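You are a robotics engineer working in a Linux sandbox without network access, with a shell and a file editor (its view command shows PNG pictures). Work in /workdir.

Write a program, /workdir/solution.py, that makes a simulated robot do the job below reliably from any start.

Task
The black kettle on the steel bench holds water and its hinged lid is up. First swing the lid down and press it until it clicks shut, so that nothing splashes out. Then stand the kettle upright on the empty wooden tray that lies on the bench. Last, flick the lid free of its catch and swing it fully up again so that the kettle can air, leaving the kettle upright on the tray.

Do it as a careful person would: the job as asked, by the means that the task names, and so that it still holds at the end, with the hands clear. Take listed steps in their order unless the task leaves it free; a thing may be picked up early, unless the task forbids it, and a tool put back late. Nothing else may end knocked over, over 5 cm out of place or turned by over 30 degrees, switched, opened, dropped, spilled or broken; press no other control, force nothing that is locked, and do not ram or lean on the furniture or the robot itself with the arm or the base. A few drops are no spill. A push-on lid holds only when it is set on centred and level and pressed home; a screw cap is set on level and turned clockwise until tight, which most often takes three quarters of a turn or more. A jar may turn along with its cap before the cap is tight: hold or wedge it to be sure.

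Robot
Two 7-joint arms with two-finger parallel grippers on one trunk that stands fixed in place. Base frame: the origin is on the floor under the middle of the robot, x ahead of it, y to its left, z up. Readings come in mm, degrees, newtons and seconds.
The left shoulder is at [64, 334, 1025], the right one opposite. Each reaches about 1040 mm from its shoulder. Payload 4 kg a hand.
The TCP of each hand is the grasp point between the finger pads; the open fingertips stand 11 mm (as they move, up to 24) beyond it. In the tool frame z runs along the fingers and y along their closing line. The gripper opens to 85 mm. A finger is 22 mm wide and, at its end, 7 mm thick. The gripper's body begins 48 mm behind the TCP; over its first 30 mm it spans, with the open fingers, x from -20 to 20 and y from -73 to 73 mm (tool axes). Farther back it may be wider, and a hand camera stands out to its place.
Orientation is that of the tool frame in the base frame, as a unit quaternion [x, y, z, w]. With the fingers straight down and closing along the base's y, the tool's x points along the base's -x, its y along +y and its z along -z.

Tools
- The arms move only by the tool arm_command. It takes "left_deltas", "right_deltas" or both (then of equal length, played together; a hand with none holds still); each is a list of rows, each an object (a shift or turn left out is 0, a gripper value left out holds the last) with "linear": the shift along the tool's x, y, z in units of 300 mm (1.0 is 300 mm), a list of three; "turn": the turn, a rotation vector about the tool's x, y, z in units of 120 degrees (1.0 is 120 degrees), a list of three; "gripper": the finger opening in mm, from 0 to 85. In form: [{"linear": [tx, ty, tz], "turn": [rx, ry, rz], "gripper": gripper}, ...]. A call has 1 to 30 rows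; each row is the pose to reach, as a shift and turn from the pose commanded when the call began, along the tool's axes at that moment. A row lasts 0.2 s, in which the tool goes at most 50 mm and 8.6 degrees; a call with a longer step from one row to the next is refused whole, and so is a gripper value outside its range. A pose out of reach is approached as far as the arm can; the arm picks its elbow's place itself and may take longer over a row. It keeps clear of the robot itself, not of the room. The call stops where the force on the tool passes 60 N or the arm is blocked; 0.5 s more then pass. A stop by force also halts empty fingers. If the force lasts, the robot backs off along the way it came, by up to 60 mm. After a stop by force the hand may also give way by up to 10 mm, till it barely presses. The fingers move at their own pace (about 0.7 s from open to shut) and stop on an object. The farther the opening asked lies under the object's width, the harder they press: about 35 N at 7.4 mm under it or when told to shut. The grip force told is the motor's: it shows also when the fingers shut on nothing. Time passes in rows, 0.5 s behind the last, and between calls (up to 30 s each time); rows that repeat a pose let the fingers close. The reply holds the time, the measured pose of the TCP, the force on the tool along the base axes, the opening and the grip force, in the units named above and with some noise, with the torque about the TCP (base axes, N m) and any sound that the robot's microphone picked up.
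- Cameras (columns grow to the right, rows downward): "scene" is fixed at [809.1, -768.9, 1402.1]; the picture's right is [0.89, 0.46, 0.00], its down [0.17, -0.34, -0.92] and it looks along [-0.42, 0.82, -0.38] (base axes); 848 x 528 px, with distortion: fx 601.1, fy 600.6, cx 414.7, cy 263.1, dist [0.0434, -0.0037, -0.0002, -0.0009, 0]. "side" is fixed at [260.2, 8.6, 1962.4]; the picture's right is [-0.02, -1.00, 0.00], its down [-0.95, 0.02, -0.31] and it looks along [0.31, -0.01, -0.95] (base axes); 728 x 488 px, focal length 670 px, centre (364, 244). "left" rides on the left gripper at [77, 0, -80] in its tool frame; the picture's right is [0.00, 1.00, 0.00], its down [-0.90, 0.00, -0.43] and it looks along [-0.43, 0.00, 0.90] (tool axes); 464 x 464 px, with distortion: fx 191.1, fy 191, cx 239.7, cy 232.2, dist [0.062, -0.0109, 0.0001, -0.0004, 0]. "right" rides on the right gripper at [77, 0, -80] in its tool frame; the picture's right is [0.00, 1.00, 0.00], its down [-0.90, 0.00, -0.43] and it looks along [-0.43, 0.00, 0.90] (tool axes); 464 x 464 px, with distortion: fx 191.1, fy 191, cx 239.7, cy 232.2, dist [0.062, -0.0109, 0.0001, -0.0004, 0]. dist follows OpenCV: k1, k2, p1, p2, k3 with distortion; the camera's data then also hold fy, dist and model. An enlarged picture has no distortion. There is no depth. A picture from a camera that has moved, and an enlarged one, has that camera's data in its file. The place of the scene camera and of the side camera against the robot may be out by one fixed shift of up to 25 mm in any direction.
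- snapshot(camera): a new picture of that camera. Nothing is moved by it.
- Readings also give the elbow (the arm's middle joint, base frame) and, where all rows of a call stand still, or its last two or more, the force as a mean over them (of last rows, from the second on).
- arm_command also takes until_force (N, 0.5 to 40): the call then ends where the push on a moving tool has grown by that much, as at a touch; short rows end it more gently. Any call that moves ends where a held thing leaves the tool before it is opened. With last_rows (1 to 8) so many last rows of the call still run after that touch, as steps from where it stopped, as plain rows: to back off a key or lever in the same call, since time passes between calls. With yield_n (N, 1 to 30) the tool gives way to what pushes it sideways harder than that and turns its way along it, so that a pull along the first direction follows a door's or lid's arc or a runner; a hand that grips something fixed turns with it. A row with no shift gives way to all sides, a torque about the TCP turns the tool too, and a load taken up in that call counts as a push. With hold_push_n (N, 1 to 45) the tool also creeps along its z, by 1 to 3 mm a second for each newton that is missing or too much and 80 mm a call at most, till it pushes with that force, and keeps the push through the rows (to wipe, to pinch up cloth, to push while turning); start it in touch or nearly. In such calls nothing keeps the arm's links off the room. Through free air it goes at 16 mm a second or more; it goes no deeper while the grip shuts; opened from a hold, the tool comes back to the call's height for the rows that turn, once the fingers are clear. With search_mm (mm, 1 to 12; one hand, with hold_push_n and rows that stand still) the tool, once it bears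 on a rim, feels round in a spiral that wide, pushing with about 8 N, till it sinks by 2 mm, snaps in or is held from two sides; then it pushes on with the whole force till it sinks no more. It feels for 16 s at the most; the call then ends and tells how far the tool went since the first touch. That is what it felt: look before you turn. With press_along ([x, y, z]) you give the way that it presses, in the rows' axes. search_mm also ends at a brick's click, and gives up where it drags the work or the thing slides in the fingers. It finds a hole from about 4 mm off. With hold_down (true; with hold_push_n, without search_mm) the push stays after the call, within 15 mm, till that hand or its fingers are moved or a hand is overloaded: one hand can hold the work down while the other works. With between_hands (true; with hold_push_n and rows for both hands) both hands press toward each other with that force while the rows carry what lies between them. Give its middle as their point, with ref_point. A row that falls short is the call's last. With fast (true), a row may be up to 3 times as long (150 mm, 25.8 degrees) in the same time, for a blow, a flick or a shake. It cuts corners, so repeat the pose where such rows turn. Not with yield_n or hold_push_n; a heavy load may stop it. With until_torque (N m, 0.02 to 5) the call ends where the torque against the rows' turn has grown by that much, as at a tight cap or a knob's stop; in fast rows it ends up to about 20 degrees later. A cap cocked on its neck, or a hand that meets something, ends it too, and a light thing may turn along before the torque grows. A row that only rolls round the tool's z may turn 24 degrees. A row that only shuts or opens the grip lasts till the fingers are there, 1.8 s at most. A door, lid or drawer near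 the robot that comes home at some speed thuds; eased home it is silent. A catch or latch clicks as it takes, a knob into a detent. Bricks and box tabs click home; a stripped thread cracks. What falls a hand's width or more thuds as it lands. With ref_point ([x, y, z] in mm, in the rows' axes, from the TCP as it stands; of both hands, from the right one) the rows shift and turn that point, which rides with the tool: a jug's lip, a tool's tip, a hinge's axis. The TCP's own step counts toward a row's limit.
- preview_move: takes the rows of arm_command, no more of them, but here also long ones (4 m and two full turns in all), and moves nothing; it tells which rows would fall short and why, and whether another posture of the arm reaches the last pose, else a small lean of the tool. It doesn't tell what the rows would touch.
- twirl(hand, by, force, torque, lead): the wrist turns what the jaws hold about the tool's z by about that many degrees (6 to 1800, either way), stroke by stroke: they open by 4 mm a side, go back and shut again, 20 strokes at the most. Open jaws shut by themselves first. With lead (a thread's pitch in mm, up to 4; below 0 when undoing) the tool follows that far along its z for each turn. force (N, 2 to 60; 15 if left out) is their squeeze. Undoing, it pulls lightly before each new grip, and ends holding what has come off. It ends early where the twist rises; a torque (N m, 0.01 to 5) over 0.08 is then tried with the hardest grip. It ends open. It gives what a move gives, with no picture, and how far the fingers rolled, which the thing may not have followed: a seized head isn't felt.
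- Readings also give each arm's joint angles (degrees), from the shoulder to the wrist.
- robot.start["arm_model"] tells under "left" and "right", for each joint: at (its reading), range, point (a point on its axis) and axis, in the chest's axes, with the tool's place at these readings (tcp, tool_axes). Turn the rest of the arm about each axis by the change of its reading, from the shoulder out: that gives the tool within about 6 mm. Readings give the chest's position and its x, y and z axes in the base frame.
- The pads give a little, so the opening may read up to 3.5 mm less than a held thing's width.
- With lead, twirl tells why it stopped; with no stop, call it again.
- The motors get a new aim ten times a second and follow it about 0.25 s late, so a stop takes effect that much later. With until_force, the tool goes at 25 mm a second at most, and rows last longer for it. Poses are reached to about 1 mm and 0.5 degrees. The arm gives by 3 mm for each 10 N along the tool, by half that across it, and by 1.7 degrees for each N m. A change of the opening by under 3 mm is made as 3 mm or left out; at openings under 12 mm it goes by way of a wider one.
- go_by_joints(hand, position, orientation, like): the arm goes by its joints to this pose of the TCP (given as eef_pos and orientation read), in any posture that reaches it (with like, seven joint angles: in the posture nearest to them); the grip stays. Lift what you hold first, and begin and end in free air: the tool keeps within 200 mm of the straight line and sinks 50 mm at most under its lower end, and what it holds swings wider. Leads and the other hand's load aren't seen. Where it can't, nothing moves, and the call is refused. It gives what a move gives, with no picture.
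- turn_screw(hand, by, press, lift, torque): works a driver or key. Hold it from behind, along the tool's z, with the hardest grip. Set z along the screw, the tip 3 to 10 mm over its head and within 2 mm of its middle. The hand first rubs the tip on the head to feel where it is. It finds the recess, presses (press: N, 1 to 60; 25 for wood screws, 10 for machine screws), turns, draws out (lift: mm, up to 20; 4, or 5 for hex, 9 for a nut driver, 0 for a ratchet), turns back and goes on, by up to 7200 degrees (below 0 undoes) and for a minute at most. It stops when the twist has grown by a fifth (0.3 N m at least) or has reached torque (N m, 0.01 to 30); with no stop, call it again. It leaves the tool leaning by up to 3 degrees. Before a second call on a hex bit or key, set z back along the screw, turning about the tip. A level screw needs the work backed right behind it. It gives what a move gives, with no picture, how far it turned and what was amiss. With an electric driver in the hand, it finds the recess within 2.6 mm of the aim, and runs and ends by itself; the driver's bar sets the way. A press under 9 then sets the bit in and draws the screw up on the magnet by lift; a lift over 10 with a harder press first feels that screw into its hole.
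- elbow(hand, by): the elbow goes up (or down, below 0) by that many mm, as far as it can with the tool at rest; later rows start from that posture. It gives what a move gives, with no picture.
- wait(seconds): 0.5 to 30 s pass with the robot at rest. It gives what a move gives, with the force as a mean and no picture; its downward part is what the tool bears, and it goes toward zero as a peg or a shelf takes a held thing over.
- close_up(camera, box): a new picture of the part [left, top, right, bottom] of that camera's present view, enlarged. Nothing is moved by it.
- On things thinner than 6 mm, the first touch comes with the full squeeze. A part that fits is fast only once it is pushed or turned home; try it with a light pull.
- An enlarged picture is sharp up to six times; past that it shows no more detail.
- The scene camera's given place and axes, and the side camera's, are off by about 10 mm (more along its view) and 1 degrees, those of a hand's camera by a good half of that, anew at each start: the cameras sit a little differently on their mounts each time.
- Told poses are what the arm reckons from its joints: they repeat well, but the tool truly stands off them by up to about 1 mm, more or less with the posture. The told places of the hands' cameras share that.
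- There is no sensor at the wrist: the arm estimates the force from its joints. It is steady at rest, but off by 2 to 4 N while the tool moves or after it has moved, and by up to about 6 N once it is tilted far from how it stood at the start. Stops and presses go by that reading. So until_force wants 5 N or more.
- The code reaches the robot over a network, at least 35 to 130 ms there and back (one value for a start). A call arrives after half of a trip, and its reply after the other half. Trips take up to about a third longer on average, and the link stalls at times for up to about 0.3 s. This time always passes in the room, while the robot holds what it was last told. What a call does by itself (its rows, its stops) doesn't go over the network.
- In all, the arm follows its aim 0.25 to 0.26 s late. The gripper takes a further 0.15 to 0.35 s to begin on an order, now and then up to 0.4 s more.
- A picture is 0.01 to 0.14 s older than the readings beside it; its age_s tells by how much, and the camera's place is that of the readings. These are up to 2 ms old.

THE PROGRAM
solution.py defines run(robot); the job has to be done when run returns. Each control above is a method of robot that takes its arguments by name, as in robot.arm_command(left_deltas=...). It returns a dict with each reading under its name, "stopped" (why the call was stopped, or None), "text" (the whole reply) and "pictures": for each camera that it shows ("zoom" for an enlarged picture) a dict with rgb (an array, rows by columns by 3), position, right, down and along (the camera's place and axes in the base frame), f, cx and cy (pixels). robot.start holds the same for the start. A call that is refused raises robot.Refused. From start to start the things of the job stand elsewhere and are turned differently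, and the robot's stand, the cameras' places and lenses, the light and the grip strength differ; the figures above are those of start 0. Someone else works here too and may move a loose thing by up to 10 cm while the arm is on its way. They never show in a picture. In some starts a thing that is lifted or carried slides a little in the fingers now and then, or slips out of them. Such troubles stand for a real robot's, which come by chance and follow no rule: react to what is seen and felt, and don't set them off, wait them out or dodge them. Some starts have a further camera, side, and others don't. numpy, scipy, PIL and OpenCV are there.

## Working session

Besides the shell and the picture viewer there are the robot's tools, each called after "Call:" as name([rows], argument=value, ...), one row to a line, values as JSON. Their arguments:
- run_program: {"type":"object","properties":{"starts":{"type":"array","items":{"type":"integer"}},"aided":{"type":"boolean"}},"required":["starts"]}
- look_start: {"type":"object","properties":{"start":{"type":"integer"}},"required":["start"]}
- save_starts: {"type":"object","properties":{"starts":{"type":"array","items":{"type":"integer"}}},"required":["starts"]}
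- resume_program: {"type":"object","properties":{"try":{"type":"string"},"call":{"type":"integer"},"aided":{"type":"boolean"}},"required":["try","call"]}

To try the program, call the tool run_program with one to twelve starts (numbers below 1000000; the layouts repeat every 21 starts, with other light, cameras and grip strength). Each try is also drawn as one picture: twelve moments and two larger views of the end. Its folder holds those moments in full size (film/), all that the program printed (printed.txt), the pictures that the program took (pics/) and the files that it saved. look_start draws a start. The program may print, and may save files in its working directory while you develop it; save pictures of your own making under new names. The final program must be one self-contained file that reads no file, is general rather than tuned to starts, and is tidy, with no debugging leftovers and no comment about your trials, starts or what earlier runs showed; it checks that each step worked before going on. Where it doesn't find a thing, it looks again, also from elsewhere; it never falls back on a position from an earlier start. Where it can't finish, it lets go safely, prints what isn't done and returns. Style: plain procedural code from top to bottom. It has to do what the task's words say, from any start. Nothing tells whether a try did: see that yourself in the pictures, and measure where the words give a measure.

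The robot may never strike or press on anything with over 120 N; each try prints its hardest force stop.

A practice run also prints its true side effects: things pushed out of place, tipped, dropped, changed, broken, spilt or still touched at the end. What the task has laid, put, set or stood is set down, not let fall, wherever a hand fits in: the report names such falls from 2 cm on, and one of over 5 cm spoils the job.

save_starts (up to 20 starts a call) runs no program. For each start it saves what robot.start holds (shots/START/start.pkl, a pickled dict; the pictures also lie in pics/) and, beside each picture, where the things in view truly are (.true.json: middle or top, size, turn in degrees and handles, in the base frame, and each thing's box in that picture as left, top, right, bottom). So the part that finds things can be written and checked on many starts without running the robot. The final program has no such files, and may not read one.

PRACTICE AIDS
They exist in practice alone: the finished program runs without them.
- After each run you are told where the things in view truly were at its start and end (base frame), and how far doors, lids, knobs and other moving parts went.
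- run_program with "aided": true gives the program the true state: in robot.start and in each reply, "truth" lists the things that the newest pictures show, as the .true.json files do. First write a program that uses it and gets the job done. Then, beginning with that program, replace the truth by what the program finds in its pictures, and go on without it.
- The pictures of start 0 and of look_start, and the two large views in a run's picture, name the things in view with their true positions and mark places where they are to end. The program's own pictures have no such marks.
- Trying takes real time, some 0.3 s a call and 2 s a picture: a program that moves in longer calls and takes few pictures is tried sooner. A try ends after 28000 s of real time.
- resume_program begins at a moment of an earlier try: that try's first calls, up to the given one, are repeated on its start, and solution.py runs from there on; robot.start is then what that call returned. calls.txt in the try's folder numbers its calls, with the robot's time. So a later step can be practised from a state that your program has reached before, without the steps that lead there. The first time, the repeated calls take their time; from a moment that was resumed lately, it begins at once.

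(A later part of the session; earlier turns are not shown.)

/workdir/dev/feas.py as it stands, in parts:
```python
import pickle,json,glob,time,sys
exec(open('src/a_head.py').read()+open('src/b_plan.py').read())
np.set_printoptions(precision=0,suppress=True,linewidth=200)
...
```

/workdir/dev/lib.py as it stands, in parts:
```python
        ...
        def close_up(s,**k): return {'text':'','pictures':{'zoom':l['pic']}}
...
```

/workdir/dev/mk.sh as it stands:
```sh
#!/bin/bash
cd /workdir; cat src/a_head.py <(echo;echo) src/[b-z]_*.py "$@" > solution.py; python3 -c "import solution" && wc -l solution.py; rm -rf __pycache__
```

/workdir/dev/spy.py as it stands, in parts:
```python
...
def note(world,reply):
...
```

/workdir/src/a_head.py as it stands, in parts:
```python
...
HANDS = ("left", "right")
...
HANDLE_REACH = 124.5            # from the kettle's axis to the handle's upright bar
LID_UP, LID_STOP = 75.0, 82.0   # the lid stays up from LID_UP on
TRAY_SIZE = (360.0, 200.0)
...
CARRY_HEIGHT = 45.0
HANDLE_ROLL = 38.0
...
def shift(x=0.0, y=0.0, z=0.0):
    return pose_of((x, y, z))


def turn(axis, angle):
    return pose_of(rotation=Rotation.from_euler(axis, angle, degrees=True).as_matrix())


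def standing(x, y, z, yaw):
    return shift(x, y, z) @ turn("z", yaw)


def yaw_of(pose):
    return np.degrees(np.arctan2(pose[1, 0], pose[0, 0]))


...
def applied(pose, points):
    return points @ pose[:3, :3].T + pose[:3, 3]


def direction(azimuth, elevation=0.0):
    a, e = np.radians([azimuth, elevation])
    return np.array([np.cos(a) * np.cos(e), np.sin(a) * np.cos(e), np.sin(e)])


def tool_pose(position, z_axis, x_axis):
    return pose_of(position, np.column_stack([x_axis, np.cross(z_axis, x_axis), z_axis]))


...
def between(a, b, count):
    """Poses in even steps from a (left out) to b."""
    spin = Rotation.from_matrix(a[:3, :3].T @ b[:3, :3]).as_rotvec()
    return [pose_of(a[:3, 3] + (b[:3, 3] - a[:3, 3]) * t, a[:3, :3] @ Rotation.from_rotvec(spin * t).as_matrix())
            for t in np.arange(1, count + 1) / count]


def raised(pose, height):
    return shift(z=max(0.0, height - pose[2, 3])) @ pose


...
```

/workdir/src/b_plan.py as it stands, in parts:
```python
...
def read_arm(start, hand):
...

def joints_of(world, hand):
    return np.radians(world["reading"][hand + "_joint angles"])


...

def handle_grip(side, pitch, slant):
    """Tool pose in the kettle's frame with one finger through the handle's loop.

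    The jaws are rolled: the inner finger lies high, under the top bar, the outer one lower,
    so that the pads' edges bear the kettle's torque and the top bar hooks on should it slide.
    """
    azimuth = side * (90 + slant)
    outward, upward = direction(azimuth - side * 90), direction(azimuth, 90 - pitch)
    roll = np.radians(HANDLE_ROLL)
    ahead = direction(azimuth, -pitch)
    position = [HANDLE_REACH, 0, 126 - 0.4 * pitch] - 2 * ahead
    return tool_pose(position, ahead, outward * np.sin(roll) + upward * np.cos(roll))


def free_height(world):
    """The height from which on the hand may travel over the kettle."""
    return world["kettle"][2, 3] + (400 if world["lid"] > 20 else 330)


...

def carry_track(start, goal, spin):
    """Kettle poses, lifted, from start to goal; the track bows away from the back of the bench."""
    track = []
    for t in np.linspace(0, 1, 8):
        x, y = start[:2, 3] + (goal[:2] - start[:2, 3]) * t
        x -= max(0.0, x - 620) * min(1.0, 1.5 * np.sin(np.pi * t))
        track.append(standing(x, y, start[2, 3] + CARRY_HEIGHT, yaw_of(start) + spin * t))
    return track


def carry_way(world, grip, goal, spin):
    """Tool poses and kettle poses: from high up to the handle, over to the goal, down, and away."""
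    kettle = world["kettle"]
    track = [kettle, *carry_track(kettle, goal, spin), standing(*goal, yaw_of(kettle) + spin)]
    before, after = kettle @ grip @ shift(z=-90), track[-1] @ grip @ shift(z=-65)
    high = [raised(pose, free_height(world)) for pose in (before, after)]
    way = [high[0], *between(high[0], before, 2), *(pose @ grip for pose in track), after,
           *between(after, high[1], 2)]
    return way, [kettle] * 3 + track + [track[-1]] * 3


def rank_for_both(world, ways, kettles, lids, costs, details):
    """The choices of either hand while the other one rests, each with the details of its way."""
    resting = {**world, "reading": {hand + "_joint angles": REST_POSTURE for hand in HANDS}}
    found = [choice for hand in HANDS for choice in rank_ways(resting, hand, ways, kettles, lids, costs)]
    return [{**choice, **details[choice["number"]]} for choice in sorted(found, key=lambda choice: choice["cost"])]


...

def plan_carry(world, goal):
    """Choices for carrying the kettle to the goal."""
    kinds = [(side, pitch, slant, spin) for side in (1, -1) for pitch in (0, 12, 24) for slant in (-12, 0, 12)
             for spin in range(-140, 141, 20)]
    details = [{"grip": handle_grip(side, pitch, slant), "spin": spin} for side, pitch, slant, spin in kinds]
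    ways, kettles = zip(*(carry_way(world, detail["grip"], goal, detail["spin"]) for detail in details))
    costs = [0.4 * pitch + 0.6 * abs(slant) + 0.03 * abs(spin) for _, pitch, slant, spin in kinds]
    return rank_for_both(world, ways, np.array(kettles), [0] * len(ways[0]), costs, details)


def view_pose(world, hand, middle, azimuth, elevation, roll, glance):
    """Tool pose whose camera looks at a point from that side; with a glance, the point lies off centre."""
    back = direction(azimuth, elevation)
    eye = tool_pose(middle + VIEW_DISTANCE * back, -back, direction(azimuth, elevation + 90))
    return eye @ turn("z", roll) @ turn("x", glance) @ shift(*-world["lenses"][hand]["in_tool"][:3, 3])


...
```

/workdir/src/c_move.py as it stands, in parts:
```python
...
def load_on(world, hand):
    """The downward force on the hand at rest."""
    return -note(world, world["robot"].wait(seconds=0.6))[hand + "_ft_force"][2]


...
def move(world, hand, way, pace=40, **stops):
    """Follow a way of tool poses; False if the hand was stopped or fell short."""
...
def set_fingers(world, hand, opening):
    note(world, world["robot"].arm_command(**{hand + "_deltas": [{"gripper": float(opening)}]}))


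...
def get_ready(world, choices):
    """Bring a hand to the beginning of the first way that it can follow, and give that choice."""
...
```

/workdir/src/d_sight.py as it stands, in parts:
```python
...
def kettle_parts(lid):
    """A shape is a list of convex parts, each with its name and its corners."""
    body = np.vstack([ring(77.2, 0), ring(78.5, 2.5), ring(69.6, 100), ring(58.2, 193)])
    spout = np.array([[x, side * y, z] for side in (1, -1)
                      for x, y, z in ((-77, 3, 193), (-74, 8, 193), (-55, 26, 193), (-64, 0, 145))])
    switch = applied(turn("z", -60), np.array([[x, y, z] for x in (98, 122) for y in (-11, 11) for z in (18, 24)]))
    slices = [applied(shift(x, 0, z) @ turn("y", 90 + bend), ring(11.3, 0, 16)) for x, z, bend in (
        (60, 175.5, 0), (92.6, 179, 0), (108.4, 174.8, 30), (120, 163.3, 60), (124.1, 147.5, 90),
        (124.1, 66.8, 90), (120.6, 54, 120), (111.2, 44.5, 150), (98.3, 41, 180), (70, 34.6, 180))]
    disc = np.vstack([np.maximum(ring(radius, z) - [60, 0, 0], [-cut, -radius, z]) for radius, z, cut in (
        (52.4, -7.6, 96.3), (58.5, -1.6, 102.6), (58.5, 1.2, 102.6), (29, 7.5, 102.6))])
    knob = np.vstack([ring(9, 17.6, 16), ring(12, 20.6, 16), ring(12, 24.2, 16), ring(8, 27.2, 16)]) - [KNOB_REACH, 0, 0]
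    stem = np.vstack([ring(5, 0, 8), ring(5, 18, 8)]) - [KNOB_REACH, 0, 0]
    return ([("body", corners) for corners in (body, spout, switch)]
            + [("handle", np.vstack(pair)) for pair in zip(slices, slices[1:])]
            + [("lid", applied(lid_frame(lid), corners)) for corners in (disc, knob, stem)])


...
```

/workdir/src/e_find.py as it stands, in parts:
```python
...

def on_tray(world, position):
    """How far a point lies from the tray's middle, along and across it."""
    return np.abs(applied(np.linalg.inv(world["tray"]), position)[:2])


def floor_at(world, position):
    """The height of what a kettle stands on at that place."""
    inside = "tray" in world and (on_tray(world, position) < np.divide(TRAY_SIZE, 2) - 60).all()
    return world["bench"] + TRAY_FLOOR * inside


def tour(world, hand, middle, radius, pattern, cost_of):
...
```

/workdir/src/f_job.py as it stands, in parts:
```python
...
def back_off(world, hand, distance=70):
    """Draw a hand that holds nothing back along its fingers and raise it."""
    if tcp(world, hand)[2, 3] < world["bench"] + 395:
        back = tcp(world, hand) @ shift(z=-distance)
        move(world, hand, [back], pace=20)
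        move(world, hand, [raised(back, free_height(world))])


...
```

Call:
run_program(starts=[0,9,5,12], aided=true)

```text
start 0: the program ran to its end; ended at 197 s after 127 calls; force stops 0; side effects: none; picture: runs/016_start0/film.png
truly, at the start (base frame, mm): kettle lid middle [622.0, -226.0, 1105.0], turned to 74.9 degrees (shut 0.0, open 82.0); kettle middle [615.0, -240.0, 948.0], turned 61.0 degrees; wood tray top [555.0, 243.0, 856.0], turned 88.0 degrees
truly, at the end (base frame, mm): kettle lid middle [579.0, 288.0, 1112.0], turned to 82.0 degrees (shut 0.0, open 82.0); kettle middle [569.0, 269.0, 954.0], turned 60.0 degrees; wood tray top [555.0, 243.0, 856.0], turned 88.0 degrees
truly, parts that move: kettle lid turns from 0 (shut) to 82 (open) degrees: 74.9 at the start, -0 to 82 on the way, 82 at the end; kettle switch turns from 0 (shut) to 14 (open) degrees: 0 at the start, 0 to 0 on the way, 0 at the end; middle bench drawer slides from 0 (shut) to 340 (open) mm: 0 at the start, 0 to 0 on the way, 0 at the end; right box clip turns from 0 (shut) to 198 (open) degrees: 197 at the start, 197 to 197 on the way, 197 at the end; left box clip turns from 0 (shut) to 198 (open) degrees: 197 at the start, 197 to 197 on the way, 197 at the end; left bench drawer slides from 0 (shut) to 340 (open) mm: 0 at the start, 0 to 0 on the way, 0 at the end
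 h0.60/381 err [2.1 2.9 0. ] 0.9 tilt 0/0 lid 74.9
DEV refused left it found no way there; nothing moved
DEV not ready 0 left
DEV refused left it found no way there; nothing moved
DEV not ready 1 left
DEV lid left 3.0 [-0.2 -0.6 -0.7]
  43 check r ok 0.86/1035 h0.17/36 err [-0.2  2.6  0. ] 0.1 tilt 0/0 lid 74.9
  45 check r ok 0.85/1038 h0.14/42 err [-0.3  2.7  0. ] 0.1 tilt 0/0 lid 74.9
  47 check l ok 0.79/816 h0.86/153 err [2.  0.8 0. ] -1.6 tilt 0/0 lid 74.9
  49 check l ok 0.87/543 h0.00/0 err [2.4 3.8 0. ] -1.3 tilt 0/0 lid 74.9
DEV knob gap 24.1 13.0
   >> 52 95.1 ['heard: click']
  60 check b ok 0.85/2055 h0.92/516 err [0.6 1.6 0. ] 0.1 tilt 0/0 lid -0.0
DEV shut True 1 0
  63 tray l True [0.5 2.1]
DEV carry left 0 21.5 [ 0.  -1.  -0.2] [555.5 245.1 856. ]
  68 check r ok 0.85/888 h0.83/162 err [-0.6  1.3  0. ] 0.3 tilt 0/0 lid -0.0
  70 check r ok 0.86/885 h0.87/159 err [-0.5  1.3  0. ] 0.2 tilt 0/0 lid -0.0
  72 check l ok 0.81/1005 h0.78/405 err [0.3 3.1 0. ] -0.6 tilt 0/0 lid -0.0
  74 check l ok 0.85/591 h0.90/291 err [1.6 0.6 0. ] 0.3 tilt 0/0 lid -0.0
   TRUTH 77 kettle [615.0, -238.0, 948.0] 60.0 -> [618.0, -234.0, 950.0] 59.0 3
DEV handle gap 44.1 35.0
  80 check l ok 0.89/252 h0.88/156 err [1.3 0.9 0.4] 1.3 tilt 5/6 lid -0.0
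DEV load 13.8 gap 44.1 True [5.2 2.8] z 55 strain [90.3]
  83 check l ok 0.89/294 h0.86/174 err [ 1.3  0.2 -0.1] 1.0 tilt 0/1 lid -0.0
DEV load 13.2 gap 43.8 True [3.  1.2] z 47 strain [63.8]
  86 check l ok 0.82/297 h0.86/177 err [-0.7  1.7 -0.2] 0.1 tilt 0/1 lid -0.0
DEV load 13.8 gap 43.8 True [2.1 0.4] z 43 strain [73.2]
  87 tray r True [-2.3  1.8]
  89 check l ok 0.84/294 h0.88/174 err [-0.8  1.9 -0.5] -0.0 tilt 0/1 lid -0.0
DEV load 13.6 gap 43.8 True [0.6 0.2] z 42 strain [73.2]
DEV down 6.4
DEV down 2.4
  101 check b ok 0.78/2016 h0.89/456 err [-1.3  2.7  0. ] -1.4 tilt 0/0 lid -0.0
  104 tray l True [1.2 2.1]
DEV lid left 2.5 [-0.  -0.7 -0.7]
  109 check r ok 0.90/954 h0.74/81 err [-2.2  4.   0. ] -0.5 tilt 0/0 lid -0.0
  111 check r ok 0.89/951 h0.60/75 err [-2.3  4.2  0. ] -0.4 tilt 0/0 lid -0.0
  113 check l ok 0.77/669 h0.97/300 err [-1.7 -0.   0. ] -0.6 tilt 0/0 lid -0.0
  115 check l ok 0.82/513 h0.92/234 err [-2.1 -0.4  0. ] -0.8 tilt 0/0 lid -0.0
DEV knob gap 24.1 13.9
  125 check b ok 0.77/2376 h0.67/426 err [-1.7  3.7  0. ] -0.7 tilt 0/0 lid 82.0
Done.
END {'kettle lid': ([579.0, 288.0, 1112.0], 82.0, None), 'kettle': ([569.0, 269.0, 954.0], None, 0), 'wood tray': ([555.0, 243.0, 856.0], None, 0)}

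start 9: the program ran to its end; ended at 226 s after 166 calls; force stops 0; side effects: none; picture: runs/016_start9/film.png
truly, at the start (base frame, mm): kettle lid middle [632.0, -175.0, 1105.0], turned to 74.9 degrees (shut 0.0, open 82.0); kettle middle [619.0, -167.0, 948.0], turned -34.0 degrees; wood tray top [678.0, 358.0, 856.0], turned -77.0 degrees
truly, at the end (base frame, mm): kettle lid middle [707.0, 399.0, 1112.0], turned to 81.8 degrees (shut 0.0, open 82.0); kettle middle [692.0, 383.0, 954.0], turned 45.0 degrees; wood tray top [678.0, 358.0, 856.0], turned -77.0 degrees
truly, parts that move: kettle lid turns from 0 (shut) to 82 (open) degrees: 74.9 at the start, -0 to 81.8 on the way, 81.8 at the end; kettle switch turns from 0 (shut) to 14 (open) degrees: 0 at the start, 0 to 0 on the way, 0 at the end; middle bench drawer slides from 0 (shut) to 340 (open) mm: 0 at the start, 0 to 0 on the way, 0 at the end; right box clip turns from 0 (shut) to 198 (open) degrees: 197 at the start, 197 to 197 on the way, 197 at the end; left box clip turns from 0 (shut) to 198 (open) degrees: 197 at the start, 197 to 197 on the way, 197 at the end; left bench drawer slides from 0 (shut) to 340 (open) mm: 0 at the start, 0 to 0 on the way, 0 at the end
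7  3.4  0. ] -0.5 tilt 0/0 lid -0.0
  73 check r ok 0.86/864 h0.88/411 err [-2.2  0.6  0. ] 0.7 tilt 0/0 lid -0.0
  75 check r ok 0.85/543 h0.84/336 err [-1.4  1.3  0. ] 0.4 tilt 0/0 lid -0.0
DEV handle gap 42.5 36.9
  81 check r ok 0.98/294 h1.00/156 err [-1.6 -0.9  1.5] 0.1 tilt 3/4 lid -0.0
DEV load 14.5 gap 46.4 True [22.4  7.7] z 41 strain [91.9]
  84 check r ok 0.94/303 h0.95/165 err [-2.3  1.7  1.1] -0.2 tilt 1/2 lid -0.0
DEV load 14.0 gap 46.0 True [5.4 1.2] z 47 strain [80.1]
  87 check r ok 0.72/303 h0.81/156 err [-4.   3.9 -7.5] 1.4 tilt 3/1 lid -0.0
DEV load 13.1 gap 45.6 True [9.6 3. ] z 35 strain [95.9]
DEV down 11.1
DEV down 10.4
DEV down 2.8
  101 check b ok 0.84/2508 h0.92/1002 err [-2.9  1.   0. ] -0.3 tilt 0/0 lid -0.0
  104 tray l True [-2.4  0.9]
DEV carry left 40 14.9 [ 0. -1.  0.] [675.6 358.9 856. ]
  109 check r ok 0.88/1287 h0.95/495 err [-3.4  0.4  0. ] -0.3 tilt 0/0 lid -0.0
  111 check r ok 0.88/1284 h0.93/492 err [-3.4  0.4  0. ] -0.3 tilt 0/0 lid -0.0
  113 check l ok 0.69/966 h0.84/390 err [-0.5  0.8  0. ] 0.7 tilt 0/0 lid -0.0
  115 check l ok 0.84/621 h0.93/321 err [-0.6 -0.1 -0. ] 0.7 tilt 0/0 lid -0.0
DEV handle gap 45.2 36.7
  121 check l ok 0.85/345 h0.81/192 err [-0.6 -0.5 -0.4] 0.6 tilt 4/4 lid -0.0
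DEV load 13.2 gap 45.2 True [3.8 1.3] z 52 strain [87.9]
  124 check l ok 0.85/351 h0.85/195 err [-1.   0.  -0.3] 1.0 tilt 1/0 lid -0.0
DEV load 16.9 gap 44.9 True [1.5 0.7] z 46 strain [80.4]
  127 check l ok 0.81/333 h0.89/171 err [-0.2 -2.   0.4] 0.9 tilt 2/2 lid -0.0
DEV load 16.2 gap 43.3 True [6.4 2.7] z 42 strain [84.8]
  128 tray r True [-5.4 -2.1]
  130 check l ok 0.80/336 h0.86/177 err [ 0.3 -3.   0.3] 1.4 tilt 2/2 lid -0.0
DEV load 16.2 gap 43.3 True [0.5 0.7] z 42 strain [84.8]
DEV down 8.2
DEV down 3.7
  142 check b ok 0.84/2109 h0.82/690 err [-4.4  0.5  0. ] 0.4 tilt 0/0 lid -0.0
  145 tray l True [-2.5  0.5]
DEV lid left 6.2 [-0.  -0.9 -0.3]
  150 check r ok 0.90/1023 h0.92/225 err [-5.   0.6  0. ] 0.6 tilt 0/0 lid -0.0
  152 check r ok 0.89/1026 h0.91/228 err [-4.9  0.7  0. ] 0.6 tilt 0/0 lid -0.0
  154 check l ok 0.85/570 h0.97/219 err [-2.9 -0.2  0. ] 0.1 tilt 0/0 lid -0.0
  156 check l ok 0.71/450 h0.89/132 err [-2.2 -0.2  0. ] -0.5 tilt 0/0 lid -0.0
DEV knob gap 24.2 14.3
  166 check b ok 0.85/2694 h0.83/672 err [-4.3  1.1  0. ] 0.5 tilt 0/0 lid 81.8
Done.
END {'kettle lid': ([707.0, 399.0, 1112.0], 81.8, None), 'kettle': ([692.0, 383.0, 954.0], None, 0), 'wood tray': ([678.0, 358.0, 856.0], None, 0)}

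start 5: the program ran to its end; ended at 314 s after 232 calls; force stops 0; side effects: none; picture: runs/016_start5/film.png
truly, at the start (base frame, mm): kettle lid middle [631.0, -290.0, 1105.0], turned to 74.9 degrees (shut 0.0, open 82.0); kettle middle [633.0, -275.0, 948.0], turned -101.0 degrees; wood tray top [632.0, 157.0, 856.0], turned 67.0 degrees; kettle switch middle [534.0, -281.0, 872.0], turned to 0.0 degrees (shut 0.0, open 14.0)
truly, at the end (base frame, mm): kettle lid middle [700.0, -251.0, 1049.0], turned to -0.0 degrees (shut 0.0, open 82.0); kettle middle [693.0, -278.0, 948.0], turned -103.0 degrees; wood tray top [632.0, 157.0, 856.0], turned 67.0 degrees
truly, parts that move: kettle lid turns from 0 (shut) to 82 (open) degrees: 74.9 at the start, -0 to 74.9 on the way, -0 at the end; kettle switch turns from 0 (shut) to 14 (open) degrees: 0 at the start, 0 to 0 on the way, 0 at the end; middle bench drawer slides from 0 (shut) to 340 (open) mm: 0 at the start, 0 to 0 on the way, 0 at the end; right bench drawer slides from 0 (shut) to 340 (open) mm: 0 at the start, 0 to 0 on the way, 0 at the end
hand out of reach, approached as far as the arm can: row 4 (row 4: joint 4 at its end (1 is at the shoulder); short by 8.0 m']
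  130 check b ok 0.78/1998 h0.83/399 err [-2.1  3.3  0. ] 1.2 tilt 0/0 lid -0.0
  133 tray l True [-2.5 -0.2]
DEV carry right 0 23.8 [ 0.   0.9 -0.4] [629.5 156.8 856. ]
  138 check l ok 0.82/930 h0.82/51 err [-1.9 -1.7  0. ] 0.3 tilt 0/0 lid -0.0
  140 check l ok 0.85/927 h0.82/51 err [-1.7 -1.8  0. ] 0.3 tilt 0/0 lid -0.0
  142 check r ok 0.83/1071 h0.87/396 err [-1.5  1.9  0. ] 0.7 tilt 0/0 lid -0.0
  144 check r ok 0.75/672 h0.75/327 err [-1.4  2.1  0. ] 0.9 tilt 0/0 lid -0.0
   TRUTH 147 kettle [678.0, -297.0, 948.0] -82.0 -> [679.0, -295.0, 958.0] -80.0 13
DEV handle gap 34.7 41.9
DEV ABORT
DEV down 5.2
DEV down 3.2
  159 check b ok 0.81/2025 h0.82/402 err [-2.1  2.3  0. ] 0.8 tilt 0/0 lid -0.0
  162 tray l True [-2.6 -0.1]
DEV carry right 0 24.7 [ 0.   0.9 -0.4] [629.4 156.9 856. ]
  167 check l ok 0.85/942 h0.59/66 err [-1.7 -2.2  0. ] -0.1 tilt 0/0 lid -0.0
  169 check l ok 0.86/930 h0.61/54 err [-1.5 -2.9  0. ] 0.0 tilt 0/0 lid -0.0
  171 check r ok 0.85/1041 h0.88/390 err [-1.6  1.3  0. ] 0.4 tilt 0/0 lid -0.0
  173 check r ok 0.83/654 h0.85/309 err [-1.5  1.   0. ] 0.5 tilt 0/0 lid -0.0
   TRUTH 176 kettle [685.0, -291.0, 948.0] -85.0 -> [685.0, -289.0, 960.0] -82.0 14
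DEV handle gap 34.3 42.9
DEV ABORT
DEV down 7.1
DEV down 6.3
DEV down 0.0
  190 check b ok 0.79/1899 h0.77/333 err [-2.2  2.6  0. ] 0.5 tilt 0/0 lid -0.0
  193 tray l True [-2.5 -0.1]
DEV carry right 0 26.7 [ 0.   0.9 -0.4] [629.5 156.9 856. ]
  198 check l ok 0.84/942 h0.58/72 err [-1.9 -2.1  0. ] -0.5 tilt 0/0 lid -0.0
  200 check l ok 0.86/930 h0.59/66 err [-1.8 -2.3  0. ] -0.4 tilt 0/0 lid -0.0
  202 check r ok 0.87/1059 h0.91/396 err [-2.   0.6  0. ] -0.0 tilt 0/0 lid -0.0
  204 check r ok 0.85/669 h0.85/318 err [-1.3  1.2  0. ] 0.2 tilt 0/0 lid -0.0
   TRUTH 207 kettle [691.0, -284.0, 948.0] -91.0 -> [693.0, -282.0, 955.0] -90.0 15
DEV handle gap 33.5 42.9
DEV ABORT
DEV down 14.5
DEV down 11.7
DEV down 9.4
DEV down 10.2
DEV down 8.3
DEV down 6.8
DEV down 3.9
   TRUTH 224 kettle [699.0, -271.0, 948.0] -97.0 -> [693.0, -278.0, 948.0] -103.0 0
  229 check b ok 0.64/1848 h0.18/318 err [3.  1.8 0. ] 10.5 tilt 0/0 lid -0.0
  232 tray l True [-2.5 -0.1]
Not done: the kettle could not be brought onto the tray
END {'kettle lid': ([700.0, -251.0, 1049.0], -0.0, None), 'kettle': ([693.0, -278.0, 948.0], None, 0), 'wood tray': ([632.0, 157.0, 856.0], None, 0)}

start 12: the program ran to its end; ended at 118 s after 91 calls; force stops 0; side effects: none; picture: runs/016_start12/film.png
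truly, at the start (base frame, mm): kettle lid middle [496.0, -321.0, 1105.0], turned to 74.9 degrees (shut 0.0, open 82.0); kettle middle [498.0, -336.0, 948.0], turned 94.0 degrees; wood tray top [693.0, 292.0, 856.0], turned -173.0 degrees; wooden tray middle [693.0, 292.0, 861.0], turned -173.0 degrees
truly, at the end (base frame, mm): kettle lid middle [498.0, -363.0, 1049.0], turned to -0.0 degrees (shut 0.0, open 82.0); kettle middle [497.0, -335.0, 948.0], turned 94.0 degrees; wood tray top [693.0, 292.0, 856.0], turned -173.0 degrees
truly, parts that move: kettle lid turns from 0 (shut) to 82 (open) degrees: 74.9 at the start, -0 to 74.9 on the way, -0 at the end; kettle switch turns from 0 (shut) to 14 (open) degrees: 0 at the start, 0 to 0 on the way, 0 at the end
  10 find_ b BAD 0.46/1812 h0.35/381 err [-14.5  36.7   0. ] 26.9 tilt 0/0 lid 74.9
  10 find_ r ok 0.67/840 h0.60/15 err [-12.8   9.8   0. ] -1.6 tilt 0/0 lid 74.9
DEV lid right 3.1 [ 0.6 -0.6 -0.5]
  41 check l ok 0.89/924 h0.00/0 err [-0.1 -4.6  0. ] -0.1 tilt 0/0 lid 74.9
  43 check l ok 0.89/930 h0.00/0 err [-0.1 -4.7  0. ] -0.1 tilt 0/0 lid 74.9
  45 check r ok 0.86/864 h0.91/225 err [-1.8 -0.3  0. ] -0.4 tilt 0/0 lid 74.9
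  47 check r ok 0.83/825 h0.83/210 err [-2.1  1.1  0. ] -0.2 tilt 0/0 lid 74.9
DEV knob gap 23.8 10.9
   >> 50 97.6 ['heard: click']
   >> 51 99.4 ["stopped in row 5 (right hand): the force on the tool changed by as much as was asked; the commanded pose now lies on the row's lin"]
  58 check b ok 0.71/1749 h0.92/156 err [-1.7  0.9  0. ] 0.5 tilt 0/0 lid -0.0
DEV shut True 1 0
  61 tray l True [-0.3 -1.6]
  63 check b ok 0.72/1740 h0.90/156 err [-1.8  1.   0. ] 0.4 tilt 0/0 lid -0.0
  66 tray l True [-0.5 -1.6]
  68 check b ok 0.71/1740 h0.94/156 err [-1.8  0.9  0. ] 0.4 tilt 0/0 lid -0.0
  71 tray l True [-0.5 -1.7]
  73 check b ok 0.71/1746 h0.85/159 err [-1.8  1.   0. ] 0.4 tilt 0/0 lid -0.0
  76 tray l True [-0.4 -1.6]
  78 check b ok 0.73/1743 h0.91/159 err [-1.8  1.   0. ] 0.4 tilt 0/0 lid -0.0
  81 tray l True [-0.4 -1.7]
  83 check b ok 0.70/1743 h0.87/156 err [-1.7  1.   0. ] 0.4 tilt 0/0 lid -0.0
  86 tray l True [-0.5 -1.7]
  88 check b ok 0.71/1746 h0.85/159 err [-1.8  1.   0. ] 0.4 tilt 0/0 lid -0.0
  91 tray l True [-0.4 -1.7]
Not done: the kettle could not be brought onto the tray
END {'kettle lid': ([498.0, -363.0, 1049.0], -0.0, None), 'kettle': ([497.0, -335.0, 948.0], None, 0), 'wood tray': ([693.0, 292.0, 856.0], None, 0)}
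```

```bash
cd /workdir; cut -c1-230 runs/016_start5/printed.txt | head -70; sed -n 14,26p runs/016_start9/printed.txt | cut -c1-200
```

```text
  10 find_ b BAD 0.55/2214 h0.78/270 err [-6.3  5.1  0. ] 3.1 tilt 0/0 lid 74.9
  10 find_ r ok 0.75/933 h0.98/150 err [-3.5  3.2  0. ] 0.9 tilt 0/0 lid 74.9
DEV lid right 1.2 [ 0.   0.4 -0.9]
  41 check l ok 0.87/1260 h0.66/96 err [-1.4 -2.7  0. ] 0.3 tilt 0/0 lid 74.9
  43 check l ok 0.87/1254 h0.70/90 err [-1.4 -2.6  0. ] 0.3 tilt 0/0 lid 74.9
  45 check r ok 0.90/852 h1.00/30 err [-2.1  1.4  0. ] 0.6 tilt 0/0 lid 74.9
  47 check r ok 0.88/609 h0.00/0 err [-2.   2.2  0. ] 0.6 tilt 0/0 lid 74.9
DEV knob gap 24.2 16.7
   >> 50 91.8 ['heard: click']
   >> 51 93.5 ["stopped in row 5 (right hand): the force on the tool changed by as much as was asked; the commanded pose now lies on the row's lin"]
  58 check b ok 0.78/1875 h0.64/234 err [-2.4  3.1  0. ] 0.7 tilt 0/0 lid -0.0
DEV shut True 1 0
  61 tray l True [-2.6 -0.1]
DEV carry right 40 41.1 [ 0.2  0.9 -0.4] [629.4 156.9 856. ]
  66 check l ok 0.85/972 h0.78/111 err [-2.  -2.3  0. ] -0.0 tilt 0/0 lid -0.0
  68 check l ok 0.85/981 h0.81/108 err [-2.  -2.9  0. ] -0.1 tilt 0/0 lid -0.0
  70 check r ok 0.82/1032 h0.91/423 err [-1.1  0.4  0. ] 0.5 tilt 0/0 lid -0.0
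  72 check r ok 0.80/600 h0.84/342 err [-0.8  0.2  0. ] 0.5 tilt 0/0 lid -0.0
   TRUTH 73 kettle [633.0, -275.0, 948.0] -101.0 -> [640.0, -278.0, 948.0] -96.0 0
   TRUTH 75 kettle [640.0, -278.0, 948.0] -96.0 -> [651.0, -295.0, 948.0] -93.0 0
   >> 75 120.9 ['stopped in row 1 (right hand): the held thing left the tool; the commanded pose is now the measured one']
DEV handle gap 7.0 0.1
DEV ABORT
DEV down 1.2
  85 check b ok 0.65/1956 h0.36/336 err [-6.3  2.   0. ] -7.7 tilt 0/0 lid -0.0
  88 tray l True [-2.6 -0.1]
DEV carry right 40 38.0 [ 0.2  0.9 -0.4] [629.4 156.9 856. ]
  93 check l ok 0.79/993 h0.43/132 err [-5.2 -2.   0. ] -6.6 tilt 0/0 lid -0.0
  95 check l ok 0.88/948 h0.64/75 err [-1.6 -3.3  0. ] -0.1 tilt 0/0 lid -0.0
  97 check r ok 0.77/1041 h0.92/444 err [-0.9  0.3  0. ] 0.4 tilt 0/0 lid -0.0
  99 check r ok 0.83/591 h0.86/342 err [-0.9 -0.4  0. ] 0.3 tilt 0/0 lid -0.0
   TRUTH 100 kettle [654.0, -287.0, 948.0] -94.0 -> [661.0, -290.0, 948.0] -90.0 0
   TRUTH 102 kettle [661.0, -290.0, 948.0] -90.0 -> [676.0, -301.0, 948.0] -82.0 0
   >> 102 152.9 ['stopped in row 1 (right hand): the held thing left the tool; the commanded pose is now the measured one']
DEV handle gap 0.0 34.7
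DEV ABORT
DEV down 0.1
  112 check b ok 0.64/1863 h0.41/312 err [-7.1  2.7  0. ] -8.3 tilt 0/0 lid -0.0
  115 tray l True [-2.6 -0.1]
DEV carry right 0 29.7 [ 0.   0.9 -0.4] [629.4 156.9 856. ]
  120 check l ok 0.75/942 h0.36/75 err [-8.7  2.6  0. ] -10.3 tilt 0/0 lid -0.0
  122 check l ok 0.77/942 h0.28/75 err [-8.6 -0.   0. ] -11.2 tilt 0/0 lid -0.0
  124 check r ok 0.78/1095 h0.80/441 err [0.6 1.7 0. ] 0.5 tilt 0/0 lid -0.0
   >> 125 181.9 ['right hand out of reach, approached as far as the arm can: row 4 (row 4: joint 4 at its end (1 is at the shoulder); short by 8.0 m']
  130 check b ok 0.78/1998 h0.83/399 err [-2.1  3.3  0. ] 1.2 tilt 0/0 lid -0.0
  133 tray l True [-2.5 -0.2]
DEV carry right 0 23.8 [ 0.   0.9 -0.4] [629.5 156.8 856. ]
  138 check l ok 0.82/930 h0.82/51 err [-1.9 -1.7  0. ] 0.3 tilt 0/0 lid -0.0
  140 check l ok 0.85/927 h0.82/51 err [-1.7 -1.8  0. ] 0.3 tilt 0/0 lid -0.0
  142 check r ok 0.83/1071 h0.87/396 err [-1.5  1.9  0. ] 0.7 tilt 0/0 lid -0.0
  144 check r ok 0.75/672 h0.75/327 err [-1.4  2.1  0. ] 0.9 tilt 0/0 lid -0.0
   TRUTH 147 kettle [678.0, -297.0, 948.0] -82.0 -> [679.0, -295.0, 958.0] -80.0 13
DEV handle gap 34.7 41.9
DEV ABORT
DEV down 5.2
DEV down 3.2
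  159 check b ok 0.81/2025 h0.82/402 err [-2.1  2.3  0. ] 0.8 tilt 0/0 lid -0.0
  162 tray l True [-2.6 -0.1]
DEV carry right 0 24.7 [ 0.   0.9 -0.4] [629.4 156.9 856. ]
  167 check l ok 0.85/942 h0.59/66 err [-1.7 -2.2  0. ] -0.1 tilt 0/0 lid -0.0
  169 check l ok 0.86/930 h0.61/54 err [-1.5 -2.9  0. ] 0.0 tilt 0/0 lid -0.0
  171 check r ok 0.85/1041 h0.88/390 err [-1.6  1.3  0. ] 0.4 tilt 0/0 lid -0.0
  173 check r ok 0.83/654 h0.85/309 err [-1.5  1.   0. ] 0.5 tilt 0/0 lid -0.0
   TRUTH 176 kettle [685.0, -291.0, 948.0] -85.0 -> [685.0, -289.0, 960.0] -82.0 14
DEV handle gap 34.3 42.9
DEV ABORT
DEV down 7.1
DEV down 6.3
DEV down 0.0
  190 check b ok 0.79/1899 h0.77/333 err [-2.2  2.6  0. ] 0.5 tilt 0/0 lid -0.0
DEV shut True 1 0
  64 tray l True [-2.4  0.9]
DEV carry right 40 28.2 [ 0.2  1.  -0.2] [575.   0. 850.]
  69 check l ok 0.88/1068 h0.96/363 err [-1.7  3.2  0. ] -0.6 tilt 0/0 lid -0.0
  71 check l ok 0.89/1068 h0.96/360 err [-1.7  3.4  0. ] -0.5 tilt 0/0 lid -0.0
  73 check r ok 0.86/864 h0.88/411 err [-2.2  0.6  0. ] 0.7 tilt 0/0 lid -0.0
  75 check r ok 0.85/543 h0.84/336 err [-1.4  1.3  0. ] 0.4 tilt 0/0 lid -0.0
DEV handle gap 42.5 36.9
  81 check r ok 0.98/294 h1.00/156 err [-1.6 -0.9  1.5] 0.1 tilt 3/4 lid -0.0
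DEV load 14.5 gap 46.4 True [22.4  7.7] z 41 strain [91.9]
  84 check r ok 0.94/303 h0.95/165 err [-2.3  1.7  1.1] -0.2 tilt 1/2 lid -0.0
DEV load 14.0 gap 46.0 True [5.4 1.2] z 47 strain [80.1]
  87 check r ok 0.72/303 h0.81/156 err [-4.   3.9 -7.5] 1.4 tilt 3/1 lid -0.0
```

View /workdir/runs/016_start5/film.png

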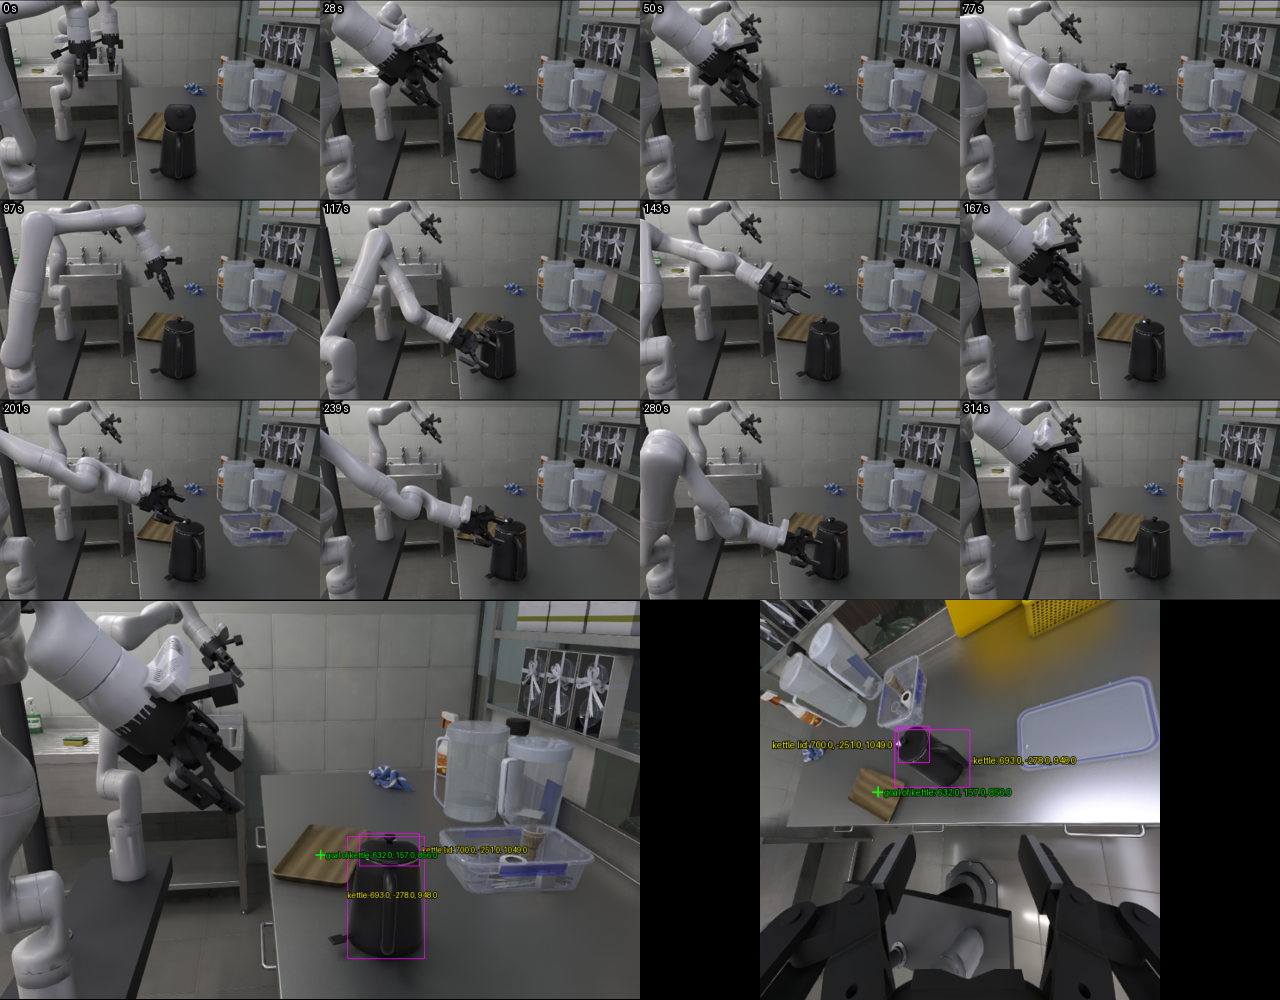

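```bash
cd /workdir; python3 - <<'E'
p='src/b_plan.py'; s=open(p).read()
a=s.index('def carry_track'); b=s.index('def rank_for_both')
s=s[:a]+'''def carry_track(start, goal, spin):
    """Kettle poses from start up, over to the goal, and down; the track bows away from the back of the bench."""
    track = []
    for t in np.linspace(0, 1, 8):
        x, y = start[:2, 3] + (goal[:2] - start[:2, 3]) * t
        x -= max(0.0, x - 620) * min(1.0, 1.5 * np.sin(np.pi * t))
        track.append(standing(x, y, start[2, 3] + CARRY_HEIGHT, yaw_of(start) + spin * t))
    return [start, *track, standing(*goal, yaw_of(start) + spin)]


def handle_way(world, grip, track):
    """Tool poses and kettle poses: from high up to the handle, along the kettle's track, and away."""
    before, after = track[0] @ grip @ shift(z=-90), track[-1] @ grip @ shift(z=-65)
    high = [raised(pose, free_height(world)) for pose in (before, after)]
    way = [high[0], *between(high[0], before, 2), *(pose @ grip for pose in track), after,
           *between(after, high[1], 2)]
    return way, [track[0]] * 3 + track + [track[-1]] * 3


'''+s[b:]
a=s.index('def plan_carry'); b=s.index('def view_pose')
s=s[:a]+'''def plan_handling(world, grips, tracks):
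    """Choices for moving the kettle along one of the tracks (by spin) with one of the grips (each with its cost)."""
    details = [{"grip": grip, "spin": spin, "track": track} for grip, _ in grips for spin, track in tracks.items()]
    ways, kettles = zip(*(handle_way(world, detail["grip"], detail["track"]) for detail in details))
    costs = [cost + 0.03 * abs(spin) for _, cost in grips for spin in tracks]
    return rank_for_both(world, ways, np.array(kettles), [0] * len(ways[0]), costs, details)


def plan_carry(world, goal):
    """Choices for carrying the kettle to the goal."""
    grips = [(handle_grip(side, pitch), 0.2 * pitch) for side in (1, -1) for pitch in (0, 9, 18)]
    return plan_handling(world, grips, {spin: carry_track(world["kettle"], goal, spin) for spin in range(-140, 141, 10)})


def plan_turn(world):
    """Choices for turning the kettle where it stands, such that its switch keeps clear of the tray."""
    tracks = {spin: [world["kettle"] @ turn("z", angle) for angle in np.linspace(0, spin, 10)]
              for spin in range(-180, 181, 20) if spin}
    tracks = {spin: track for spin, track in tracks.items()
              if min(beside_tray(world, applied(pose, 110 * direction(SWITCH_SIDE))) for pose in track[1:]) > 25}
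    grips = [(top_grip(lean, flip), 0.05 * lean) for lean in (0, 25, 50) for flip in (0, 180)]
    return plan_handling(world, grips, tracks) if tracks else []


'''+s[b:]
a=s.index('def handle_grip'); b=s.index('def free_height')
s=s[:a]+'''def handle_grip(side, pitch):
    """Tool pose in the kettle's frame with one finger through the handle's loop.

    The jaws are rolled: the inner finger lies high, under the top bar, the outer one lower,
    so that the pads' edges bear the kettle's torque and the top bar hooks on should it slide.
    """
    ahead, upward = direction(side * 90, -pitch), direction(side * 90, 90 - pitch)
    roll = np.radians(HANDLE_ROLL)
    position = [HANDLE_REACH, 0, 126 - 0.4 * pitch] - 2 * ahead
    return tool_pose(position, ahead, direction(0) * np.sin(roll) + upward * np.cos(roll))


def top_grip(lean, flip):
    """Tool pose in the kettle's frame that pinches the handle's upper bend from above."""
    position = [HANDLE_REACH - 32, 0, 147.5] + 33 * direction(0, 80 - 0.6 * lean)
    return tool_pose(position, -direction(0, 90 - lean), direction(0, -lean)) @ turn("z", flip)


'''+s[b:]
s=s.replace('''def joints_of(world, hand):''','''def on_tray(world, position):
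    """How far a point lies from the tray's middle, along and across it."""
    return np.abs(applied(np.linalg.inv(world["tray"]), position)[:2])


def beside_tray(world, position):
    """How far a point lies outside the tray's rim."""
    return np.linalg.norm(np.maximum(0, on_tray(world, position) - np.divide(TRAY_SIZE, 2)))


def joints_of(world, hand):''')
open(p,'w').write(s)
p='src/e_find.py'; s=open(p).read()
a=s.index('def on_tray'); b=s.index('def floor_at'); s=s[:a]+s[b:]
open(p,'w').write(s)
p='src/a_head.py'; s=open(p).read()
s=s.replace("LID_UP, LID_STOP =","SWITCH_SIDE = -60.0             # the switch's azimuth from the handle\nLID_UP, LID_STOP =")
open(p,'w').write(s)
p='src/d_sight.py'; s=open(p).read()
s=s.replace('turn("z", -60)','turn("z", SWITCH_SIDE)')
open(p,'w').write(s)
E
cat > dev/x3.py <<'E'


np.set_printoptions(precision=1,suppress=True,linewidth=200)
import pickle
def run(robot):
    d=pickle.load(open(f'/workdir/shots/{START}/start.pkl','rb'))
    world={'robot':robot,'reading':d,'clicks':0,'bench':850,'lid':0,'arms':{h:read_arm(d,h) for h in HANDS},'mounts':{h:np.eye(4) for h in HANDS}}
    note(world,robot.wait(seconds=0.5))
    def tr(tag,hand=None):
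        T={t['name']:t for t in robot.close_up(camera='scene',box=[0,0,848,528])['truth']}; k=T['kettle']
        r=world['reading']
        print('  ',tag,k['centre'],k['yaw'],'tilt',k['tilt'],'foot',k['foot_top_z'][0],*((r[hand+'_finger_gap'],r[hand+'_grip_force'],r[hand+'_ft_force'],r[hand+'_moment'],r['stopped']) if hand else ()))
        if 'wood tray' in T: world['tray']=standing(*T['wood tray']['top'][:2],850,T['wood tray']['yaw'])
        return standing(*k['centre'][:2],850,k['yaw'])@shift(-31.5)
    world['kettle']=tr('start')
    if SPIN:
        ch=[c for c in plan_turn(world) if c['spin']==SPIN]; c=get_ready(world,ch); h=c['hand']; print('turn',h,c['cost'],c['grip'][:3,2])
        set_fingers(world,h,50); move(world,h,c['way'][1:3]); move(world,h,c['way'][3:4],15); tr('at',h)
        set_fingers(world,h,0); tr('shut',h)
        move(world,h,c['way'][4:8],18); tr('half',h); move(world,h,c['way'][8:13],18); tr('turned',h); print('   wanted',applied(c['track'][-1],np.array([31.5,0,0])),yaw_of(c['track'][-1]))
        set_fingers(world,h,50); back_off(world,h); world['kettle']=tr('free',h)
    for side,pitch,op in TRIALS:
        K=world['kettle']; g=handle_grip(side,pitch)
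        ch=plan_handling(world,[(g,0)],{0:carry_track(K,K[:3,3],0)})
        c=get_ready(world,ch)
        if not c: print('none',side,pitch); continue
        h=c['hand']; print('trial',side,pitch,op,h,round(c['cost']))
        set_fingers(world,h,70); move(world,h,c['way'][1:3]); move(world,h,c['way'][3:4],15); tr('at',h)
        set_fingers(world,h,op); tr('shut',h)
        move(world,h,[shift(z=45)@K@g],8); load_on(world,h); tr('up',h)
        move(world,h,[shift(-10,60,45)@K@g,shift(z=45)@K@g],18); load_on(world,h); tr('moved',h)
        move(world,h,[shift(z=-3)@K@g],5); tr('down',h)
        set_fingers(world,h,70); back_off(world,h); world['kettle']=tr('free',h)
E
(cat dev/x3.py; echo "START=5; SPIN=-80; TRIALS=[(-1,0,40),(-1,9,40),(-1,18,40),(-1,24,40),(1,18,38),(1,9,42)]") > /tmp/x.py; dev/mk.sh /tmp/x.py
```

```text
1205 solution.py
```

Call:
resume_program(try="016_start5", call=61, aided=true)

```text
start 5: the program ran to its end; ended at 318 s after 147 calls; force stops 0; side effects: none; picture: runs/017_start5/film.png
truly, at the start (base frame, mm): kettle lid middle [631.0, -290.0, 1105.0], turned to 74.9 degrees (shut 0.0, open 82.0); kettle middle [633.0, -275.0, 948.0], turned -101.0 degrees; wood tray top [632.0, 157.0, 856.0], turned 67.0 degrees; kettle switch middle [534.0, -281.0, 872.0], turned to 0.0 degrees (shut 0.0, open 14.0)
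truly, at the end (base frame, mm): kettle lid middle [641.0, -245.0, 1049.0], turned to -0.0 degrees (shut 0.0, open 82.0); kettle middle [613.0, -243.0, 948.0], turned 177.0 degrees; wood tray top [632.0, 157.0, 856.0], turned 67.0 degrees; kettle switch middle [593.0, -146.0, 872.0], turned to 0.0 degrees (shut 0.0, open 14.0)
truly, parts that move: kettle lid turns from 0 (shut) to 82 (open) degrees: 74.9 at the start, -0 to 74.9 on the way, -0 at the end; kettle switch turns from 0 (shut) to 14 (open) degrees: 0 at the start, 0 to 0 on the way, 0 at the end; middle bench drawer slides from 0 (shut) to 340 (open) mm: 0 at the start, 0 to 0 on the way, 0 at the end
lt 3 foot 847.0 44.1 17.9 [0.7, -2.7, -6.3] [0.32, 1.49, -0.35] None
   up [609.0, -242.0, 1002.0] 178.0 tilt 6 foot 892.0 45.2 28.1 [-0.4, -2.9, -15.4] [0.26, 1.87, -0.52] None
   moved [611.0, -240.0, 996.0] 179.0 tilt 4 foot 890.0 45.2 27.0 [-0.6, -2.9, -15.5] [0.22, 1.82, -0.58] None
   down [610.0, -242.0, 951.0] 177.0 tilt 4 foot 844.0 45.2 27.1 [0.2, -3.7, -9.9] [0.23, 1.65, -0.21] None
   free [611.0, -242.0, 948.0] 178.0 tilt 0 foot 850.0 70.6 0.0 [0.3, -2.3, -1.4] [0.2, 0.25, -0.51] None
trial -1 24 40 right 5
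   at [611.0, -242.0, 948.0] 178.0 tilt 0 foot 850.0 70.6 0.0 [0.4, -3.4, -1.2] [0.36, 0.16, -0.3] None
   shut [611.0, -244.0, 950.0] 176.0 tilt 3 foot 845.0 43.3 21.1 [-2.8, -2.2, -0.6] [0.11, 1.52, -0.51] None
   up [611.0, -242.0, 1004.0] 177.0 tilt 7 foot 893.0 44.9 23.6 [-1.2, -2.1, -16.7] [0.35, 1.84, -0.48] None
   moved [612.0, -243.0, 997.0] 176.0 tilt 4 foot 891.0 45.2 24.8 [-0.6, -1.2, -15.9] [0.21, 1.79, -0.41] None
   down [611.0, -243.0, 951.0] 176.0 tilt 5 foot 844.0 45.2 24.6 [-1.6, -2.9, -9.3] [0.18, 1.68, -0.22] None
   free [612.0, -243.0, 948.0] 176.0 tilt 0 foot 850.0 70.6 0.0 [1.3, -2.1, -2.5] [0.47, 0.25, -0.36] None
trial 1 18 38 left 7
   at [612.0, -243.0, 948.0] 176.0 tilt 0 foot 850.0 70.6 0.1 [-4.2, 1.9, 2.5] [0.22, -0.24, 0.32] None
   shut [611.0, -241.0, 951.0] 179.0 tilt 5 foot 844.0 42.1 28.7 [-7.0, 1.8, 1.9] [0.2, 1.22, 0.28] None
   up [613.0, -243.0, 1009.0] 178.0 tilt 8 foot 895.0 43.3 26.4 [-2.9, 2.4, -12.9] [0.35, 1.63, 0.06] None
   moved [612.0, -241.0, 1001.0] 179.0 tilt 6 foot 891.0 43.7 28.2 [-6.1, 2.7, -15.3] [-0.16, 1.47, 0.37] None
   down [613.0, -241.0, 952.0] 178.0 tilt 5 foot 843.0 43.7 27.8 [-4.1, 1.8, -11.8] [0.41, 1.42, 0.16] None
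   free [613.0, -242.0, 948.0] 177.0 tilt 0 foot 850.0 69.8 0.1 [-3.5, 1.1, -0.1] [-0.13, -0.23, 0.02] None
trial 1 9 42 left 13
   at [613.0, -242.0, 948.0] 177.0 tilt 0 foot 850.0 69.8 0.0 [-4.5, 0.8, 2.0] [0.11, -0.05, 0.34] None
   shut [612.0, -242.0, 948.0] 178.0 tilt 0 foot 849.0 46.8 23.4 [-7.0, 2.9, -2.0] [-0.14, 1.02, 0.5] None
   up [611.0, -244.0, 1000.0] 177.0 tilt 5 foot 894.0 46.8 23.3 [-2.9, 1.6, -13.6] [0.19, 1.61, -0.02] None
   moved [612.0, -243.0, 995.0] 177.0 tilt 2 foot 893.0 47.2 25.0 [-3.7, 0.0, -12.2] [0.44, 1.49, 0.21] None
   down [612.0, -244.0, 950.0] 177.0 tilt 2 foot 847.0 47.2 24.7 [-3.7, 1.5, -10.6] [0.3, 1.5, 0.24] None
   free [613.0, -243.0, 948.0] 177.0 tilt 0 foot 850.0 70.6 0.1 [-2.6, 0.6, 0.1] [-0.13, -0.13, 0.0] None
```

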